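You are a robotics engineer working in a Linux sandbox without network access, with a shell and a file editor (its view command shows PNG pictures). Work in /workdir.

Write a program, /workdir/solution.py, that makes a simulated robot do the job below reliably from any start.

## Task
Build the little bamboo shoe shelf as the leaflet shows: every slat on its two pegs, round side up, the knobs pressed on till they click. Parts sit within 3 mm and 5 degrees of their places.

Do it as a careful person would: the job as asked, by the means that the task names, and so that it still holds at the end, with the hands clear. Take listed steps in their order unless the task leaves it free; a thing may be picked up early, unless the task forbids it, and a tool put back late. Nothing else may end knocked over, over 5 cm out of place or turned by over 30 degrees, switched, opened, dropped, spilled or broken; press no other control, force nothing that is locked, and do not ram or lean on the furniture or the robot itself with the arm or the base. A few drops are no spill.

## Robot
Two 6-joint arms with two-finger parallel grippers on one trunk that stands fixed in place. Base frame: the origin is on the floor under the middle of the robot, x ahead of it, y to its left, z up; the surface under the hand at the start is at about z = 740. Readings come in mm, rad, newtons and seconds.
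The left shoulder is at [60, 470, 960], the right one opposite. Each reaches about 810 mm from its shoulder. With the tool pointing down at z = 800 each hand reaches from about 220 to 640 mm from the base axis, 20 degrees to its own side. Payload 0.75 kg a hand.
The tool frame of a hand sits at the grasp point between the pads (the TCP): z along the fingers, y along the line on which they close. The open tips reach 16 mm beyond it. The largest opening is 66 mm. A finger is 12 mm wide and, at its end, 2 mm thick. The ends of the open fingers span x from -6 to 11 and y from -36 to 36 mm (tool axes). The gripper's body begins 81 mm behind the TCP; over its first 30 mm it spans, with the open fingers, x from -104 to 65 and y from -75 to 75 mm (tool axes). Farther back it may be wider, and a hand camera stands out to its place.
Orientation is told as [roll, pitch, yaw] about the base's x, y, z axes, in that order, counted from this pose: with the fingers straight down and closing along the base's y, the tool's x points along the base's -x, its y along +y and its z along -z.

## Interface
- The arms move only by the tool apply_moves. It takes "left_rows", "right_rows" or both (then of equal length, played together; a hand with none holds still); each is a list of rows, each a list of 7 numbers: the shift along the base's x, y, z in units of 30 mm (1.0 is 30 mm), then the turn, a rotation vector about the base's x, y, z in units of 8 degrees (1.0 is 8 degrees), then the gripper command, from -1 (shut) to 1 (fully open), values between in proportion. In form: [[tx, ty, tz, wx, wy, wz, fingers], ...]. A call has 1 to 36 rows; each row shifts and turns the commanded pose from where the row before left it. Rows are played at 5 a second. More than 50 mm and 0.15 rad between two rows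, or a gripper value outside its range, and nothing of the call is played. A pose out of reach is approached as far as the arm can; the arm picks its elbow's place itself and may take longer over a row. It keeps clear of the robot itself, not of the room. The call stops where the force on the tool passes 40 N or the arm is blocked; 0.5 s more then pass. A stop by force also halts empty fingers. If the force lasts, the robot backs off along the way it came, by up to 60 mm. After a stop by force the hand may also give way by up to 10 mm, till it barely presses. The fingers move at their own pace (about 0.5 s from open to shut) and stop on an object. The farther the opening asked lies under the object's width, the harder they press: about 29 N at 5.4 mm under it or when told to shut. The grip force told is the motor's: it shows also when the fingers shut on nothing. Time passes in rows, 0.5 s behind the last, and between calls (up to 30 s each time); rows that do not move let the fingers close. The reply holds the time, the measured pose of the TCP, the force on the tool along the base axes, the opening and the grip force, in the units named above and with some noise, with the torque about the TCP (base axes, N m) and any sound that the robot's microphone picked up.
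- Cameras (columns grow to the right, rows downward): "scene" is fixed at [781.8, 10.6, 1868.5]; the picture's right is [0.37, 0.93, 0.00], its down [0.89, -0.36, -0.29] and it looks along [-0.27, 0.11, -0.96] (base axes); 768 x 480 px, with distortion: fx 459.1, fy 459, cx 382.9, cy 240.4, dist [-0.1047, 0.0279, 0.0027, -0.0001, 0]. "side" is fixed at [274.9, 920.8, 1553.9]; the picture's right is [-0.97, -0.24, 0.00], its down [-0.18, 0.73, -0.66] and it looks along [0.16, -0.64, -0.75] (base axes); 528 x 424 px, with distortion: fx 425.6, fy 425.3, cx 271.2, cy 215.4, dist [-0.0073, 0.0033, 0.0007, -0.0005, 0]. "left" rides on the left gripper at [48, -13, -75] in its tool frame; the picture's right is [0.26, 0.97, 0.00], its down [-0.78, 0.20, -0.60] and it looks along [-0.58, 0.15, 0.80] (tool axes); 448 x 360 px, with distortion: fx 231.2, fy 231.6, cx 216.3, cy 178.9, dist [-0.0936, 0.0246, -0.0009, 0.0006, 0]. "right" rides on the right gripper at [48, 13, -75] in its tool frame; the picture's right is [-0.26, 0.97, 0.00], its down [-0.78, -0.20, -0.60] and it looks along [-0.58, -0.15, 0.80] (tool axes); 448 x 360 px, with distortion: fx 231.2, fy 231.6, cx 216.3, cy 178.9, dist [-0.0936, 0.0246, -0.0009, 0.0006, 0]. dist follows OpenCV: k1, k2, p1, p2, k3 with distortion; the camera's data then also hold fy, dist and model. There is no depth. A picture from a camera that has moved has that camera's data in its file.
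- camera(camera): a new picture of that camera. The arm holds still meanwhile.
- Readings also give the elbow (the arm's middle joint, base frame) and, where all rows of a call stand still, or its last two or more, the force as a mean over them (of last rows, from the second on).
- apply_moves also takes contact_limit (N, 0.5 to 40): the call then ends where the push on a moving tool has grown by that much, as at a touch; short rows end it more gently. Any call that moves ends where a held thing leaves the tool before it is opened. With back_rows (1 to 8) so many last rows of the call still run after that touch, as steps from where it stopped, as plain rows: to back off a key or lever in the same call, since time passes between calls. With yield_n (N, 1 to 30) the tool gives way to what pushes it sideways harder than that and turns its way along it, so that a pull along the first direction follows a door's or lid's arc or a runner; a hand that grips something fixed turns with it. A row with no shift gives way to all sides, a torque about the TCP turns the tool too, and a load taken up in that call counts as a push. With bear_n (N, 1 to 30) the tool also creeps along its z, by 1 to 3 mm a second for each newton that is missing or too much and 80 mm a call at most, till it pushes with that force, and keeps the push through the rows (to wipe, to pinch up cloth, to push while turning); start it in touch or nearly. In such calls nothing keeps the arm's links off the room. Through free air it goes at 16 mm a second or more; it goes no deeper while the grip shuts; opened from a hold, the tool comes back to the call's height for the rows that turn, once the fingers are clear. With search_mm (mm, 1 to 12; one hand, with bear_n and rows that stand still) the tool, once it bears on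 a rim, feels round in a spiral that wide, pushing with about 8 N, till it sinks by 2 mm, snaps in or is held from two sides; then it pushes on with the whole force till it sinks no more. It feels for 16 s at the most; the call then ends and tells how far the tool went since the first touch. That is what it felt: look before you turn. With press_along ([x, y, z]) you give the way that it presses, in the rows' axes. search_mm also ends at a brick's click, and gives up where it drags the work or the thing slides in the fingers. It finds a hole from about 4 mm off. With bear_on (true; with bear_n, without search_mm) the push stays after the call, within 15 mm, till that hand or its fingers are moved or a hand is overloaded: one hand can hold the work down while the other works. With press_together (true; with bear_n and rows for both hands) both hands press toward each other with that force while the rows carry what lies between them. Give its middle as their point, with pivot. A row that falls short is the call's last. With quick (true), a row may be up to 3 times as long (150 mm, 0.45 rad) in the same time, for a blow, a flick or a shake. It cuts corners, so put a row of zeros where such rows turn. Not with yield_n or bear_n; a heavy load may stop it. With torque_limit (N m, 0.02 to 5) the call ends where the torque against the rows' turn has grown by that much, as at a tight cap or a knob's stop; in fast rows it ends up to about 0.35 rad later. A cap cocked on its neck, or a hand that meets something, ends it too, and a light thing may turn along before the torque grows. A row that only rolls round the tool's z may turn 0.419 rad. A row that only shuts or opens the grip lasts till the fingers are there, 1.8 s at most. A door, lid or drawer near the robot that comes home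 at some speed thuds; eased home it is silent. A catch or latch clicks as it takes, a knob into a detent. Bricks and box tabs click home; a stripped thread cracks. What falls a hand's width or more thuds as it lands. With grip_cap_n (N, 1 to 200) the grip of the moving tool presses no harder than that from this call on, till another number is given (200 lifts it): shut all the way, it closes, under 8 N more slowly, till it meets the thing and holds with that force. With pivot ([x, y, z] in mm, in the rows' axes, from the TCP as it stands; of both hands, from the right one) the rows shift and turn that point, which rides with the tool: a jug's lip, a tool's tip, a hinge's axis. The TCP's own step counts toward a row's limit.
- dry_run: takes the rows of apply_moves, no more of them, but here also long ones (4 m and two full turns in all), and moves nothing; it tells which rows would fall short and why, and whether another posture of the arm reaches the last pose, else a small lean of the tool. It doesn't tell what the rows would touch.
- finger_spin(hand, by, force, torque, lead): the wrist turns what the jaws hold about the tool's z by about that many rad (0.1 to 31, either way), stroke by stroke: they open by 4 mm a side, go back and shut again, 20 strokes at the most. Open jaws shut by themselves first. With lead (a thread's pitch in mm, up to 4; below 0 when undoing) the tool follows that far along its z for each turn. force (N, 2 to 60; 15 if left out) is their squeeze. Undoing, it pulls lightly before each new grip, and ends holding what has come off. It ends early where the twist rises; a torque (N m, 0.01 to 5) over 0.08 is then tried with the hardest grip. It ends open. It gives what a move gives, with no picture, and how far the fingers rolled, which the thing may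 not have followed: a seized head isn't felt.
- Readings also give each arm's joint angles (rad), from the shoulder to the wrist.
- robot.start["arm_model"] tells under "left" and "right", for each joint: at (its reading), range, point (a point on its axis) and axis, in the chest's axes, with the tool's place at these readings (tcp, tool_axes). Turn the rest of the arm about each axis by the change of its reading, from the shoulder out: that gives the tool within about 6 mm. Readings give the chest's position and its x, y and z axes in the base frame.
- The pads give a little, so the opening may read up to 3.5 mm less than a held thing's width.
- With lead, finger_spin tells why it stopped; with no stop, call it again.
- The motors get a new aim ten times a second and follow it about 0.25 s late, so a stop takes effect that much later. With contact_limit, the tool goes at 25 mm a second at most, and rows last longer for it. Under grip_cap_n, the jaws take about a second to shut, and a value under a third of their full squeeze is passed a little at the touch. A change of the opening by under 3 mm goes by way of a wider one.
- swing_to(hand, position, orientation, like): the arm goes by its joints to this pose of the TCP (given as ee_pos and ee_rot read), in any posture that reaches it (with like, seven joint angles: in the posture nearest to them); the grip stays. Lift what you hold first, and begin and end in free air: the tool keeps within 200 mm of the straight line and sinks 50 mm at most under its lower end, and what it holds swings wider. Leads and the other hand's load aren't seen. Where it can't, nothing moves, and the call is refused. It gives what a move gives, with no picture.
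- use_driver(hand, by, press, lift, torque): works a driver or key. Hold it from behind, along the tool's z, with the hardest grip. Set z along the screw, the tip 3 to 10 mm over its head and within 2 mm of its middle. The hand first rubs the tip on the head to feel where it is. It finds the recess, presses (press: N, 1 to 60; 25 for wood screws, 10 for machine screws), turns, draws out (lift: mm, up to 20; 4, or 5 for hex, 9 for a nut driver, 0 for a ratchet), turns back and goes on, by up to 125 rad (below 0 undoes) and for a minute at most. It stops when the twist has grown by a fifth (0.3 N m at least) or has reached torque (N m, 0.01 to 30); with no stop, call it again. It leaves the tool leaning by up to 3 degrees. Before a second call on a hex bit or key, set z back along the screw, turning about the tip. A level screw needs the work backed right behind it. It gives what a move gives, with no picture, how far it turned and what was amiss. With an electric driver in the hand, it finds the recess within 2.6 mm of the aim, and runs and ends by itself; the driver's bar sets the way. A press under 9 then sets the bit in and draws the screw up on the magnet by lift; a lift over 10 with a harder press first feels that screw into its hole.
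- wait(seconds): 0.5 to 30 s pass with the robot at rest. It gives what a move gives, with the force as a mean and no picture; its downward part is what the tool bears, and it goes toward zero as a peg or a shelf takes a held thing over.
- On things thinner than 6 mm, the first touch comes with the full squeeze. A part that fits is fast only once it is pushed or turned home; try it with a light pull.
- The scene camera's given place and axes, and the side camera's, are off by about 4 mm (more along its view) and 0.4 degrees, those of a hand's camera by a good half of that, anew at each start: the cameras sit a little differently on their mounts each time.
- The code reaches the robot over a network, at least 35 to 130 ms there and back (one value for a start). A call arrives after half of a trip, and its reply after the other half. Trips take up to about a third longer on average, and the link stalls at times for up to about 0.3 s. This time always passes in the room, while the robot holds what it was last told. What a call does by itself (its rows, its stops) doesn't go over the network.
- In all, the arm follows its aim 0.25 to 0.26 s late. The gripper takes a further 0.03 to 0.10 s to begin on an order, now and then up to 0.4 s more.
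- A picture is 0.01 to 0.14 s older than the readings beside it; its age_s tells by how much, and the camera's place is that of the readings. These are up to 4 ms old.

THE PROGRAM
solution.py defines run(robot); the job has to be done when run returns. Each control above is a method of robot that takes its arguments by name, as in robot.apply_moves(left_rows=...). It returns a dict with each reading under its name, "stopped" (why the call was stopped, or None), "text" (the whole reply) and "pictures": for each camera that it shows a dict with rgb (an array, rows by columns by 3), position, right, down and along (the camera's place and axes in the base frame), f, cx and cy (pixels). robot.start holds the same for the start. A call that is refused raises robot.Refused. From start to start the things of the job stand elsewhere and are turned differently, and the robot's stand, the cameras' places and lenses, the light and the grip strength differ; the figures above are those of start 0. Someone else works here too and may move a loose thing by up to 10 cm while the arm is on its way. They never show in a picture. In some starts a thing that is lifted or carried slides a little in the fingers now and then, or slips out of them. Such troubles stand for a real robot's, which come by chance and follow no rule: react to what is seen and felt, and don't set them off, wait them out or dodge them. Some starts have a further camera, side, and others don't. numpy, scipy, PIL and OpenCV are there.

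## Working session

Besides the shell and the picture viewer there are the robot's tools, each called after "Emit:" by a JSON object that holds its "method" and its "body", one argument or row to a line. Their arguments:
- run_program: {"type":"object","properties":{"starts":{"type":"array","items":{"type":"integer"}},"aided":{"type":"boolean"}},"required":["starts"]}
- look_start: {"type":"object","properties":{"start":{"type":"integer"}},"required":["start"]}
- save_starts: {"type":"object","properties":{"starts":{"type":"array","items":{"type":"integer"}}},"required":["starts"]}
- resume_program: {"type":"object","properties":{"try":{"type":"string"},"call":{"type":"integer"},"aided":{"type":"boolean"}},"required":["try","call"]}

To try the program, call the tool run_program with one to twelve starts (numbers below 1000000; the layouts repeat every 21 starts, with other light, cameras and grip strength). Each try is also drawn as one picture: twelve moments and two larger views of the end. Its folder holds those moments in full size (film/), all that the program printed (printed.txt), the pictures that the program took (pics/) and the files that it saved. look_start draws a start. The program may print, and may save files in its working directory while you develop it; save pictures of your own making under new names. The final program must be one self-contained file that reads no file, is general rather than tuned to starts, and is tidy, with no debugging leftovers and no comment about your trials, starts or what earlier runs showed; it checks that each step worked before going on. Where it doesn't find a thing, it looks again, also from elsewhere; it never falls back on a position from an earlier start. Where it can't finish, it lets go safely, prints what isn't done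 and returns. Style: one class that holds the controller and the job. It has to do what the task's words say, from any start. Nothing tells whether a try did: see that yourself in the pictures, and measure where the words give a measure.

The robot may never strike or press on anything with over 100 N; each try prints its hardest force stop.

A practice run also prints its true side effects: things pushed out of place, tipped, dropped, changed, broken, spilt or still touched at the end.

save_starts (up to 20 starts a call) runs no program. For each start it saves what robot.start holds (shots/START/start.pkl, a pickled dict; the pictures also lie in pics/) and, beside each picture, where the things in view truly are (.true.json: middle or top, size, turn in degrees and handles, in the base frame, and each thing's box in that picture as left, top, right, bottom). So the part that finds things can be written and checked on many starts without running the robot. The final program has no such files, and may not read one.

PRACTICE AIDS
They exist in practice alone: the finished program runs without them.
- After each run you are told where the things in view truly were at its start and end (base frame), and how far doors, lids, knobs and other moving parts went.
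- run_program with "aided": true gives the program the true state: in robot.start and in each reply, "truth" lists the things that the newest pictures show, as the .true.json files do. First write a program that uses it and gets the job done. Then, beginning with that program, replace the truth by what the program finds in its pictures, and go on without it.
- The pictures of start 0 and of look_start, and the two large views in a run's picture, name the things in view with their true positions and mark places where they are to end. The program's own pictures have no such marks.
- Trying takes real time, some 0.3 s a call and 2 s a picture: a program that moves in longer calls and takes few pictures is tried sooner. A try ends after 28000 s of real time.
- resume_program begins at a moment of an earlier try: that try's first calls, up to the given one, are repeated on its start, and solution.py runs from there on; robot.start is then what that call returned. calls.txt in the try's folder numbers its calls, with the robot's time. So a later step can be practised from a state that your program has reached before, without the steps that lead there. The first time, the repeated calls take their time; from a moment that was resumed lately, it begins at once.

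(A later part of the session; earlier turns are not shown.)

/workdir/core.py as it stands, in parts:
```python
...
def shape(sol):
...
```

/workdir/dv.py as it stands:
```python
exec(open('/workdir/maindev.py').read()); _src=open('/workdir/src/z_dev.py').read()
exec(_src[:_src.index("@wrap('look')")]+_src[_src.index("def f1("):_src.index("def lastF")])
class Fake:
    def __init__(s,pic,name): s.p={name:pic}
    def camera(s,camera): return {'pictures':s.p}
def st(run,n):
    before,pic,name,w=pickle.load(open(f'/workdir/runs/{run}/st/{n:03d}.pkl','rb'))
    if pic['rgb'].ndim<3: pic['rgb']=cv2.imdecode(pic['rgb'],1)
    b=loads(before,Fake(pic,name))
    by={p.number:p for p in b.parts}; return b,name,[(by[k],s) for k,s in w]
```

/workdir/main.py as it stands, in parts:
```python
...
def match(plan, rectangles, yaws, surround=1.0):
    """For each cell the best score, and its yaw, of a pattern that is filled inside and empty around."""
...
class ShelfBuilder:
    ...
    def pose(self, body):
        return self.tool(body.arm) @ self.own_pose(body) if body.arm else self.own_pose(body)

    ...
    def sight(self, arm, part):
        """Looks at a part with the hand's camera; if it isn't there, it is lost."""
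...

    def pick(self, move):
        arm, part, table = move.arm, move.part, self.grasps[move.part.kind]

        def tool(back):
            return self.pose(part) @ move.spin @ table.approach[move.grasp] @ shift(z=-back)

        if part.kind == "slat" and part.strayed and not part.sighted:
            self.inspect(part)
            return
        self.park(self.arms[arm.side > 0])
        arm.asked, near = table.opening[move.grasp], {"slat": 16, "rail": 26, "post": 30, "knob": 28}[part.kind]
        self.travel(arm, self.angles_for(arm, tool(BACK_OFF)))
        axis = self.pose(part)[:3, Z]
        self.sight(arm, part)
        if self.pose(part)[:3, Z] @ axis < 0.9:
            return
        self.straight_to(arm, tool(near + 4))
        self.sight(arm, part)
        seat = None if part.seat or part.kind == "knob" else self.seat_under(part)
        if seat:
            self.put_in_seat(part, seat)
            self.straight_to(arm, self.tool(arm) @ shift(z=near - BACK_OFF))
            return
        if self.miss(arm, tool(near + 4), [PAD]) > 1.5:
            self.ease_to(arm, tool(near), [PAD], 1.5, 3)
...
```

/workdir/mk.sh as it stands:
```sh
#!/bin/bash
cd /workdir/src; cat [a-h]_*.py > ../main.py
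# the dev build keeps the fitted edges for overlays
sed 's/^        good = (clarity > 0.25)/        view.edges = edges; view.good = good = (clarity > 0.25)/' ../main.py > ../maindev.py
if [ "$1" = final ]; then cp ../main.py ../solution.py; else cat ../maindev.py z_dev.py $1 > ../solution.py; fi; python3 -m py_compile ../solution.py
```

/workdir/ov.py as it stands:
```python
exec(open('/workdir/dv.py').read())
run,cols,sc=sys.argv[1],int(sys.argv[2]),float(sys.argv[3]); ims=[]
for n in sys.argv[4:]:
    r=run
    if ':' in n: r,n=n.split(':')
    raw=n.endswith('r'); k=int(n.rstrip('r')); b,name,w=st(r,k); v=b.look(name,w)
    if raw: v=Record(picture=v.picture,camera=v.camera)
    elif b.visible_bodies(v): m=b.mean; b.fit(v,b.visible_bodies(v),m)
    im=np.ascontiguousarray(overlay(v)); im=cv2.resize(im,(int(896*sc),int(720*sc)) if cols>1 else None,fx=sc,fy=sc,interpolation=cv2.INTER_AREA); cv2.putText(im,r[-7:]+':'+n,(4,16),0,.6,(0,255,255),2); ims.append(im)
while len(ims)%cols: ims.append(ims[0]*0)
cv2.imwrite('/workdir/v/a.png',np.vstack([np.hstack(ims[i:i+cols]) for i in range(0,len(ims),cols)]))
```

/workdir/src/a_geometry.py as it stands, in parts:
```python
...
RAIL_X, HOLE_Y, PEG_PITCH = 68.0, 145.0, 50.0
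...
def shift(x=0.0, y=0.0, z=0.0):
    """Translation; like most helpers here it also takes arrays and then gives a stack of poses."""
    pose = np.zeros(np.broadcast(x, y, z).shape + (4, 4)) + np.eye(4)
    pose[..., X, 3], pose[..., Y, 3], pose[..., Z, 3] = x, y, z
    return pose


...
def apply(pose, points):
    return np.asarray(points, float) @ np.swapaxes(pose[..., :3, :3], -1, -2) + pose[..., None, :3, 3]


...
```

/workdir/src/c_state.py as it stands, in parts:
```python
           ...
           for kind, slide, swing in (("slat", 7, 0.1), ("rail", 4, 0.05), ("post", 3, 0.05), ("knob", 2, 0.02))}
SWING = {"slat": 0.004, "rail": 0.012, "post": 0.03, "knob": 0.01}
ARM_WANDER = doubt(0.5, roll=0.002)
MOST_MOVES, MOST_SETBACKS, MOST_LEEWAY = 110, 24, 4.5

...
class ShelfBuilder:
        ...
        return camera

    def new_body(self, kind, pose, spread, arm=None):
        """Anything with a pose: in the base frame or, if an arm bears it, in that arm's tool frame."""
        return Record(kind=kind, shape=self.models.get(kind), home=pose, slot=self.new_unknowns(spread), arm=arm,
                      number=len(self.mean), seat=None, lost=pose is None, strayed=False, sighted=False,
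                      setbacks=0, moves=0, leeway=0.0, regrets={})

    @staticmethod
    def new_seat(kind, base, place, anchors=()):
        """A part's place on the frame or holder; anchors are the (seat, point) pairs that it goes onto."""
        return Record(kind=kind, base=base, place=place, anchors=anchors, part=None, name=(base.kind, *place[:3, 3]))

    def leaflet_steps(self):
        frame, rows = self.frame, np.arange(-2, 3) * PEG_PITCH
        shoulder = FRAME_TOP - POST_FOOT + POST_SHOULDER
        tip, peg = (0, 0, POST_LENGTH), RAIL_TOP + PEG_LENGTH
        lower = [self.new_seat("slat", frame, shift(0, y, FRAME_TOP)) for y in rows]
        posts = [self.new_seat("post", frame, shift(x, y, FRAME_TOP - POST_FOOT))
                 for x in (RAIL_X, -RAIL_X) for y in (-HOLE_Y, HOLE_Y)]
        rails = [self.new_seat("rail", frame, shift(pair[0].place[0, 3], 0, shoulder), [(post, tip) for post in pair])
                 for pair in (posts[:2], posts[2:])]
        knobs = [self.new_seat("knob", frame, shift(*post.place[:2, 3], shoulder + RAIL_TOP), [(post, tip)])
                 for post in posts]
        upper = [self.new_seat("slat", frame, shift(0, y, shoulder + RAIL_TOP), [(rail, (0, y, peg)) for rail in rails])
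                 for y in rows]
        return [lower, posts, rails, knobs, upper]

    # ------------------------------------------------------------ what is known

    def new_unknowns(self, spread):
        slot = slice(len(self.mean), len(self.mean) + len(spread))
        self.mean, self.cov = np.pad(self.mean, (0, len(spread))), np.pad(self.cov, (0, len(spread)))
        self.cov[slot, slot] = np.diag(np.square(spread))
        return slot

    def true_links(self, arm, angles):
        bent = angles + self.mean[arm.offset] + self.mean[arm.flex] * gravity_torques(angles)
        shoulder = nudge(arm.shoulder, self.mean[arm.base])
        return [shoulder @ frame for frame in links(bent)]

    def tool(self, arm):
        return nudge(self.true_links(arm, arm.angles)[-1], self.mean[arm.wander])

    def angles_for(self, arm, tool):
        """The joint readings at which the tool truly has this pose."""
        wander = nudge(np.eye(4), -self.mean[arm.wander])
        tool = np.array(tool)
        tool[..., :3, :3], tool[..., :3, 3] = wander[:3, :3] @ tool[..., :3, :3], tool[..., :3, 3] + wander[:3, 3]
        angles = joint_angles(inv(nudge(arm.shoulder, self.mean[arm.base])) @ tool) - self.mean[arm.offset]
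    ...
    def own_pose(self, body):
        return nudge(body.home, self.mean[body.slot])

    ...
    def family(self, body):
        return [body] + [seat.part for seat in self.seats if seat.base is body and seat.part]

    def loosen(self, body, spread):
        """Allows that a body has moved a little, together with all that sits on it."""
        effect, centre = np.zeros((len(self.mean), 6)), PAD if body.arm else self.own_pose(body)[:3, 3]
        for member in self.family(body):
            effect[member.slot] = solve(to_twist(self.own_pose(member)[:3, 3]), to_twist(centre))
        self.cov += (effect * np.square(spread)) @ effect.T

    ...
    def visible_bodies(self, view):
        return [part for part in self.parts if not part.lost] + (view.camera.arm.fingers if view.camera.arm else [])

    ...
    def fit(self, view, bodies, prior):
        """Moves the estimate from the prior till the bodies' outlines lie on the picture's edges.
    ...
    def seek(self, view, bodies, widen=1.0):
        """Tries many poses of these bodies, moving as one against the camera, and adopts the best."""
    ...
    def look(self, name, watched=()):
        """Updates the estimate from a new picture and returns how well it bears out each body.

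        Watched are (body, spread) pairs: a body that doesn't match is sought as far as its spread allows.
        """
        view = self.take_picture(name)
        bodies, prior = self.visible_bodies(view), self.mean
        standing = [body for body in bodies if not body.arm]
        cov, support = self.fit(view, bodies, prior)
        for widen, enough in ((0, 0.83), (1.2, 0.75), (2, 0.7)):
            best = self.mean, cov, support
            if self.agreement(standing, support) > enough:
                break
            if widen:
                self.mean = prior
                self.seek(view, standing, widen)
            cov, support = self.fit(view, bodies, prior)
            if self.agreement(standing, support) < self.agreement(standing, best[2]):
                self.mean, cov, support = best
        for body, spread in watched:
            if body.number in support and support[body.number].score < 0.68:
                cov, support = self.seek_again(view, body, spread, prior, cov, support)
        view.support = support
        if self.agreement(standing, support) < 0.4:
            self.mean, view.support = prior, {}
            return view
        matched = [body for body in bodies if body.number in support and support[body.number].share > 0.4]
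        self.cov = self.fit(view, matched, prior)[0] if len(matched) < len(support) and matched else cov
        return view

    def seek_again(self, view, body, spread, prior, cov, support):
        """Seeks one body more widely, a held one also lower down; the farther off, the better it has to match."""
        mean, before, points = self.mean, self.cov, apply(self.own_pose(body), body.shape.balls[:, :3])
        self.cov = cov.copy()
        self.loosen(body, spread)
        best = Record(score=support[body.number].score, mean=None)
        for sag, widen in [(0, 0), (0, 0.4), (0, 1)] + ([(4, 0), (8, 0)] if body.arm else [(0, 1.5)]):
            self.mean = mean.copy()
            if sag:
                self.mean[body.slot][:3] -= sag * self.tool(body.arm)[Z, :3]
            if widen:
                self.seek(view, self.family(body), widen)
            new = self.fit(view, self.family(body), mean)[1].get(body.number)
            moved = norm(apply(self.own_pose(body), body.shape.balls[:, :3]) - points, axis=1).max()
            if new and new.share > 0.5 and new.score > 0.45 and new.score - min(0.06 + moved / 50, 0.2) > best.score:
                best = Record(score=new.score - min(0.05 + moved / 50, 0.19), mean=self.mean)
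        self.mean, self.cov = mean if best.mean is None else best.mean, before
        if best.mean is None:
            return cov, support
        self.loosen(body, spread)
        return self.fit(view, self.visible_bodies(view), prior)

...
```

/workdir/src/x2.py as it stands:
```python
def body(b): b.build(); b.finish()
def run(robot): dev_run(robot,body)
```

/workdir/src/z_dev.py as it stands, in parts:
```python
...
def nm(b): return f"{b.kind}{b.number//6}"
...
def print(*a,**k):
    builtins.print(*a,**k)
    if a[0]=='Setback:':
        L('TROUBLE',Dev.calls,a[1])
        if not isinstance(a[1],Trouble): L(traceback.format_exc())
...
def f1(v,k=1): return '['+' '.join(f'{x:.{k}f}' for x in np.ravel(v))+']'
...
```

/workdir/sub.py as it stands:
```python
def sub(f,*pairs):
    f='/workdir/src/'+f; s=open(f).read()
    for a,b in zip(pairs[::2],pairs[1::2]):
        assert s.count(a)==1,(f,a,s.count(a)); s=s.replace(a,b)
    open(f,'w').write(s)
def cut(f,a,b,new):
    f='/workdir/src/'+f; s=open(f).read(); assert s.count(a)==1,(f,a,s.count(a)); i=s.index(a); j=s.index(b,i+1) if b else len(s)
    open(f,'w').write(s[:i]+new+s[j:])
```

```bash
cd /workdir && cp -r src src_bak10 && cat > e.py <<'E'
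from sub import *
sub('c_state.py',
'''        for body, spread in watched:
            if body.number in support and support[body.number].score < 0.68:
                cov, support = self.seek_again(view, body, spread, prior, cov, support)
''','''        for body, spread in watched:
            for tries in self.searches(body):
                if body.number in support and support[body.number].score < 0.68:
                    cov, support = self.seek_again(view, body, spread, tries, prior, cov, support)
''',
'''SWING = {''','''LENGTHWISE = {"slat": np.eye(3)[X], "rail": np.eye(3)[Y]}
SWING = {''')
cut('c_state.py','    def seek_again(','    @staticmethod\n    def agreement','''    @staticmethod
    def searches(body):
        """Rounds of tries (slide, sag, widen): all around a body, and lower down if it is held; then along a long
        part, whose sides match wherever its ends are."""
        yield [(0, 0, widen) for widen in (0, 0.4, 1)] + ([(0, 4, 0), (0, 8, 0)] if body.arm else [(0, 0, 1.5)])
        if body.kind in LENGTHWISE and not body.seat:
            yield [(way * k * PEG_PITCH / 4, 0, 0) for k in range(1, 5 if body.arm else 9) for way in (1, -1)]

    def seek_again(self, view, body, spread, tries, prior, cov, support):
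        """Seeks one body more widely; the farther off it is found, the better it has to match."""
        mean, home, before = self.mean, body.home, self.cov
        points, self.cov = apply(self.own_pose(body), body.shape.balls[:, :3]), cov.copy()
        self.loosen(body, spread)
        best = Record(score=support[body.number].score, mean=mean, home=home)
        for slide, sag, widen in tries:
            self.mean = mean.copy()
            if slide:
                body.home = home @ shift(*slide * LENGTHWISE[body.kind])
            if sag:
                self.mean[body.slot][:3] -= sag * self.tool(body.arm)[Z, :3]
            if widen:
                self.seek(view, self.family(body), widen)
            new = self.fit(view, self.family(body), mean)[1].get(body.number)
            moved = norm(apply(self.own_pose(body), body.shape.balls[:, :3]) - points, axis=1).max()
            margin = min(0.06 + moved / 50, 0.2)
            if new and new.share > (0.75 if slide else 0.5) and new.score > max(0.45, best.score + margin):
                best = Record(score=new.score - margin + 0.01, mean=self.mean, home=body.home)
        self.mean, body.home, self.cov = best.mean, best.home, before
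        if best.mean is mean:
            return cov, support
        self.loosen(body, spread)
        return self.fit(view, self.visible_bodies(view), prior)

''')
sub('c_state.py','''                body.home = home @ shift(*slide * LENGTHWISE[body.kind])
''','''                body.home = shift(*self.own_pose(body)[:3, :3] @ LENGTHWISE[body.kind] * slide) @ home
''','''LENGTHWISE = {"slat": np.eye(3)[X], "rail": np.eye(3)[Y]}
SWING = {"slat": 0.004, "rail": 0.012, "post": 0.03, "knob": 0.01}
''','''SWING = {"slat": 0.004, "rail": 0.012, "post": 0.03, "knob": 0.01}
LONG_AXIS = {"slat": X, "rail": Y}
''','''shift(*self.own_pose(body)[:3, :3] @ LENGTHWISE[body.kind] * slide) @ home''','''shift(*slide * self.own_pose(body)[:3, LONG_AXIS[body.kind]]) @ home''','in LENGTHWISE and','in LONG_AXIS and')
E
python3 e.py && ./mk.sh x2.py && grep -n "def nudge" -A8 src/a_geometry.py && cat > t112.py <<'E'
exec(open('/workdir/dv.py').read())
for a in sys.argv[1:]:
    run,n=a.split(':'); b,name,w=st(run,int(n)); body=w[0][0]; P=b.own_pose(body); t=time.time(); v=b.look(name,w); s=v.support.get(body.number)
    print(a,nm(body),f1((inv(P)@b.own_pose(body))[:3,3]),s and '%.2f/%.2f/%d'%(s.share,s.score,s.points),'%.1fs'%(time.time()-t))
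E
export OMP_NUM_THREADS=1; python3 t112.py 026_start93:{44,45,46,47} 026_start100:{110,111,112,113,115,129,130,134} 024_start78:{112,113,114,115,116} 024_start73:{176,179,182,206} 026_start101:{41,43}; grep -A3 -B12 'look#114' runs/024_start78/dev.txt | cut -c1-160
```

```text
73:def nudge(pose, step):
74-    """Shifts a pose by step[:3] and turns it about its own origin by the rotation vector step[3:]."""
75-    step = np.asarray(step, float)
76-    result = shift(*(pose[:3, 3] + step[..., :3]).T)
77-    result[..., :3, :3] = Rotation.from_rotvec(step[..., 3:]).as_matrix() @ pose[:3, :3]
78-    return result
79-
80-
81-def gap(goal, pose):
026_start93:44 slat39 [14.2 0.3 0.2] 0.98/0.81/245 1.3s
026_start93:45 slat39 [18.7 -0.2 0.4] 0.91/0.70/244 1.3s
026_start93:46 slat39 [18.6 0.0 0.2] 0.97/0.80/241 2.0s
026_start93:47 slat39 [18.7 0.0 0.3] 0.95/0.77/243 2.4s
026_start100:110 rail30 [-3.9 43.1 0.2] 0.94/0.73/217 2.1s
026_start100:111 rail30 [-0.7 58.9 0.1] 0.90/0.68/227 1.6s
026_start100:112 rail30 [-0.8 58.7 2.7] 0.86/0.64/229 1.1s
026_start100:113 rail30 [0.1 55.3 1.0] 0.80/0.60/206 1.9s
026_start100:115 rail30 [-0.1 54.6 0.9] 0.84/0.65/210 2.0s
026_start100:129 rail29 [-0.0 -0.0 -0.0] 0.60/0.42/267 1.8s
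026_start100:130 rail29 [-0.1 -0.0 -0.1] 0.63/0.42/263 1.5s
026_start100:134 rail30 [0.0 0.0 -0.0] 0.25/0.10/267 2.1s
024_start78:112 rail30 [0.0 -0.0 -0.0] 0.66/0.50/308 1.8s
024_start78:113 rail30 [0.5 -0.1 1.0] 0.76/0.47/276 1.1s
024_start78:114 rail30 [-0.0 -0.5 -1.8] 0.70/0.49/250 1.1s
024_start78:115 rail30 [-0.1 -0.3 -1.0] 0.73/0.48/248 1.1s
024_start78:116 rail30 [-0.1 -0.0 -0.6] 0.77/0.50/254 1.3s
024_start73:176 slat40 [0.1 1.9 -3.4] 0.49/0.34/142 1.9s
024_start73:179 slat40 [-0.9 -16.1 -11.7] 0.79/0.59/121 1.9s
024_start73:182 slat40 [-0.0 -0.0 -0.0] 0.19/0.08/119 2.0s
024_start73:206 slat40 [-0.2 -4.3 6.6] 0.58/0.51/120 2.1s
026_start101:41 slat40 [0.0 0.0 0.0] 0.31/0.23/160 2.3s
026_start101:43 slat40 [-0.0 0.0 0.0] 0.30/0.22/158 2.3s
   sight moved [0.0 -0.0 -0.0][0.0 -0.0 0.0]
    to c379 [10.4 18.3 -18.2][-1.1 -0.9 1.5] left [1.3 0.2 3.4][-0.3 -0.2 0.3] F[-14 -2 3]
  look#112 c380 right agree 0.73 n4 rail30:0.66/0.50/308 1.0s
   sight moved [0.0 -0.0 -0.0][0.0 -0.0 0.0]
    to c381 [5.9 17.4 -20.6][-0.2 -0.2 0.3] left [0.1 -1.3 -1.9][0.1 -0.1 -0.0] F[-13 -2 6]
    to c382 [0.1 -1.3 -1.9][0.1 -0.1 -0.0] left [-0.1 -0.7 0.0][0.2 0.1 -0.2] F[-14 -2 5]
   opening 0 c383 -> 27.5 23.1
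    to c384 [0.0 0.0 57.5][0.0 0.0 0.0] left [2.4 2.3 7.9][0.3 -1.0 0.0] F[0 1 -8]
  look#113 c385 right agree 0.97 n6 rail30:0.76/0.47/276 0.6s
   load moved [-0.1 0.1 -0.4][-0.1 0.8 0.5] open 27.5
PUT c385 rail30 frame[68 0 146] cost 0.1
   travel right c385-386 q[0.47 0.72 0.91 0.54 1.27 1.91] left [-5.1 -2.9 -3.6][0.0 0.6 -0.1]
  look#114 c387 right agree 0.90 n11 frame23:0.88/0.77/107 rail30:0.70/0.49/250 0.7s
   load moved [-0.5 -0.1 0.3][-0.2 -1.5 -0.1] open 27.5
    to c388 [-4.1 -3.2 -17.2][1.6 0.8 -0.1] left [0.1 1.9 0.4][-0.0 0.2 0.1] F[19 10 1]
  look#115 c389 right agree 0.91 n11 frame23:0.92/0.78/116 rail30:0.73/0.48/248 0.8s
```

```bash
cd /workdir && export OMP_NUM_THREADS=1; python3 ov.py 024_start78 3 0.6 111 112 114 026_start100:110 026_start100:113 026_start93:46; grep -A22 'look#115' runs/024_start78/dev.txt | cut -c1-160
```

```text
  look#115 c389 right agree 0.91 n11 frame23:0.92/0.78/116 rail30:0.73/0.48/248 0.8s
   load moved [-0.3 -0.0 0.2][-0.1 -0.9 -0.1] open 27.5
    ease c389-391 [0.4 1.8 -7.4]>[-0.3 0.9 -2.0][0.7 -0.5 0.1][0.2 0.0 -0.0]
  look#116 c392 right agree 0.90 n11 frame23:0.94/0.80/111 rail30:0.77/0.50/254 0.7s
   load moved [0.1 -0.0 0.1][-0.0 -0.7 -0.2] open 27.5
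    ease c392-396 [0.9 -0.8 0.0]>[0.3 1.2 0.1][-0.3 -0.9 -2.2][-0.8 -0.4 -0.2][-0.1 0.4 2.7][-0.0 -0.3 0.0]
  look#117 c397 right agree 0.91 n12 frame23:0.91/0.78/104 rail30:0.78/0.52/248 0.7s
   load moved [0.1 -0.0 0.1][-0.1 -0.5 -0.2] open 27.5
    ease c397-400 [0.1 0.3 2.8]>[-0.1 -1.5 -3.9][-0.3 1.6 0.9][-0.1 0.7 -2.1][-0.1 0.1 0.1]
  look#118 c401 right agree 0.90 n12 frame23:0.93/0.79/109 rail30:0.85/0.55/247 0.8s
   load moved [0.1 -0.0 0.1][0.0 -0.5 -0.1] open 27.5
    to c402 [-0.0 0.3 -11.1][0.3 0.2 0.0] left [-0.4 0.5 0.4][0.2 0.2 0.2] F[2 -0 4]
    to c403 [-0.4 0.5 -15.4][0.2 0.2 0.2] left [0.5 -0.6 1.8][-0.2 -0.5 0.0] F[-3 -1 2]
    to c404 [0.5 -0.6 -14.0][-0.2 -0.5 0.0] left [-0.1 -0.3 -2.3][-0.4 0.0 -0.1] F[3 1 4]
   SEAT off [0.2 0.1 0.1 -0.5 0.1 1.9] F[-2 0 4]
  look#119 c406 right agree 0.92 n12 frame23:0.92/0.79/120 rail30:0.78/0.56/250 0.7s
   load moved [0.1 0.0 0.0][-0.1 -0.4 -0.1] open 27.5
   opening 38 c407 -> 37.3 0.1
    to c408 [1.1 -35.0 42.4][0.0 0.0 0.0] left [-0.5 0.1 -0.5][-0.1 0.0 -0.3] F[10 5 -3]
  look#120 c409 right agree 0.92 n15 rail30:0.90/0.67/250 0.7s
   sight moved [-0.7 -0.1 -0.2][0.2 -0.1 0.2] seat [-0.3 -0.1 -0.2][0.2 -0.1 0.1]
   travel right c409-411 q[-1.35 -0.30 1.75 0.00 1.69 0.00] left [-2.8 4.1 -21.2][-2.2 0.8 -0.6]
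  look#121 c412 scene agree 0.94 n22  0.2s
```

View /workdir/v/a.png

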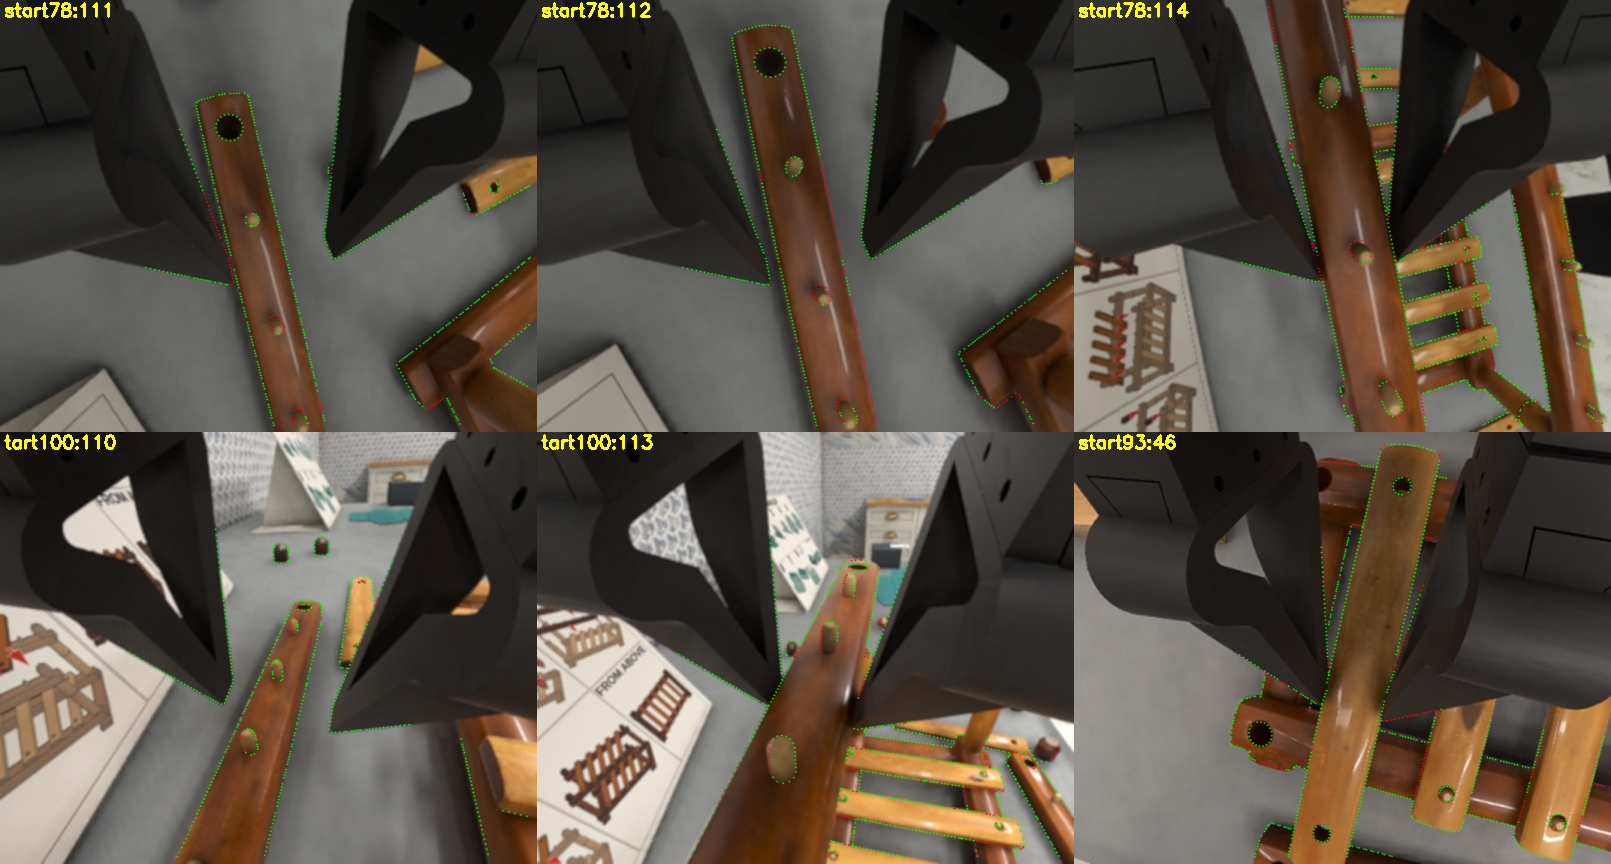

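```bash
cd /workdir && cat > e.py <<'E'
from sub import *
sub('c_state.py','range(1, 5 if body.arm else 9)','range(1, 3 if body.arm else 9)')
sub('g_job.py','''        axis = self.pose(part)[:3, Z]
        self.sight(arm, part)
        if self.pose(part)[:3, Z] @ axis < 0.9:
            return
''','''        planned = self.pose(part)
        self.sight(arm, part)
        change = inv(planned) @ self.pose(part)
        if change[Z, Z] < 0.9 or norm(change[:3, 3]) > 20:
            return
''','''    def pick(self, move):
''','''    def pick(self, move):
        """Takes a part up; if a close look shows that the move has to be planned anew, the hand stays empty."""
''')
E
python3 e.py && ./mk.sh x2.py && export OMP_NUM_THREADS=1; python3 t112.py 026_start93:{44,45} 026_start100:{110,111,129} 024_start78:114; awk 'length>120' main.py | wc -l
```

```text
026_start93:44 slat39 [14.2 0.3 0.2] 0.98/0.81/245 1.0s
026_start93:45 slat39 [18.7 -0.2 0.4] 0.91/0.70/244 1.2s
026_start100:110 rail30 [-3.9 43.1 0.2] 0.94/0.73/217 2.7s
026_start100:111 rail30 [-0.7 58.9 0.1] 0.90/0.68/227 1.7s
026_start100:129 rail29 [-0.0 -0.0 -0.0] 0.60/0.42/267 2.0s
024_start78:114 rail30 [-0.0 -0.5 -1.8] 0.70/0.49/250 1.1s
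0
```

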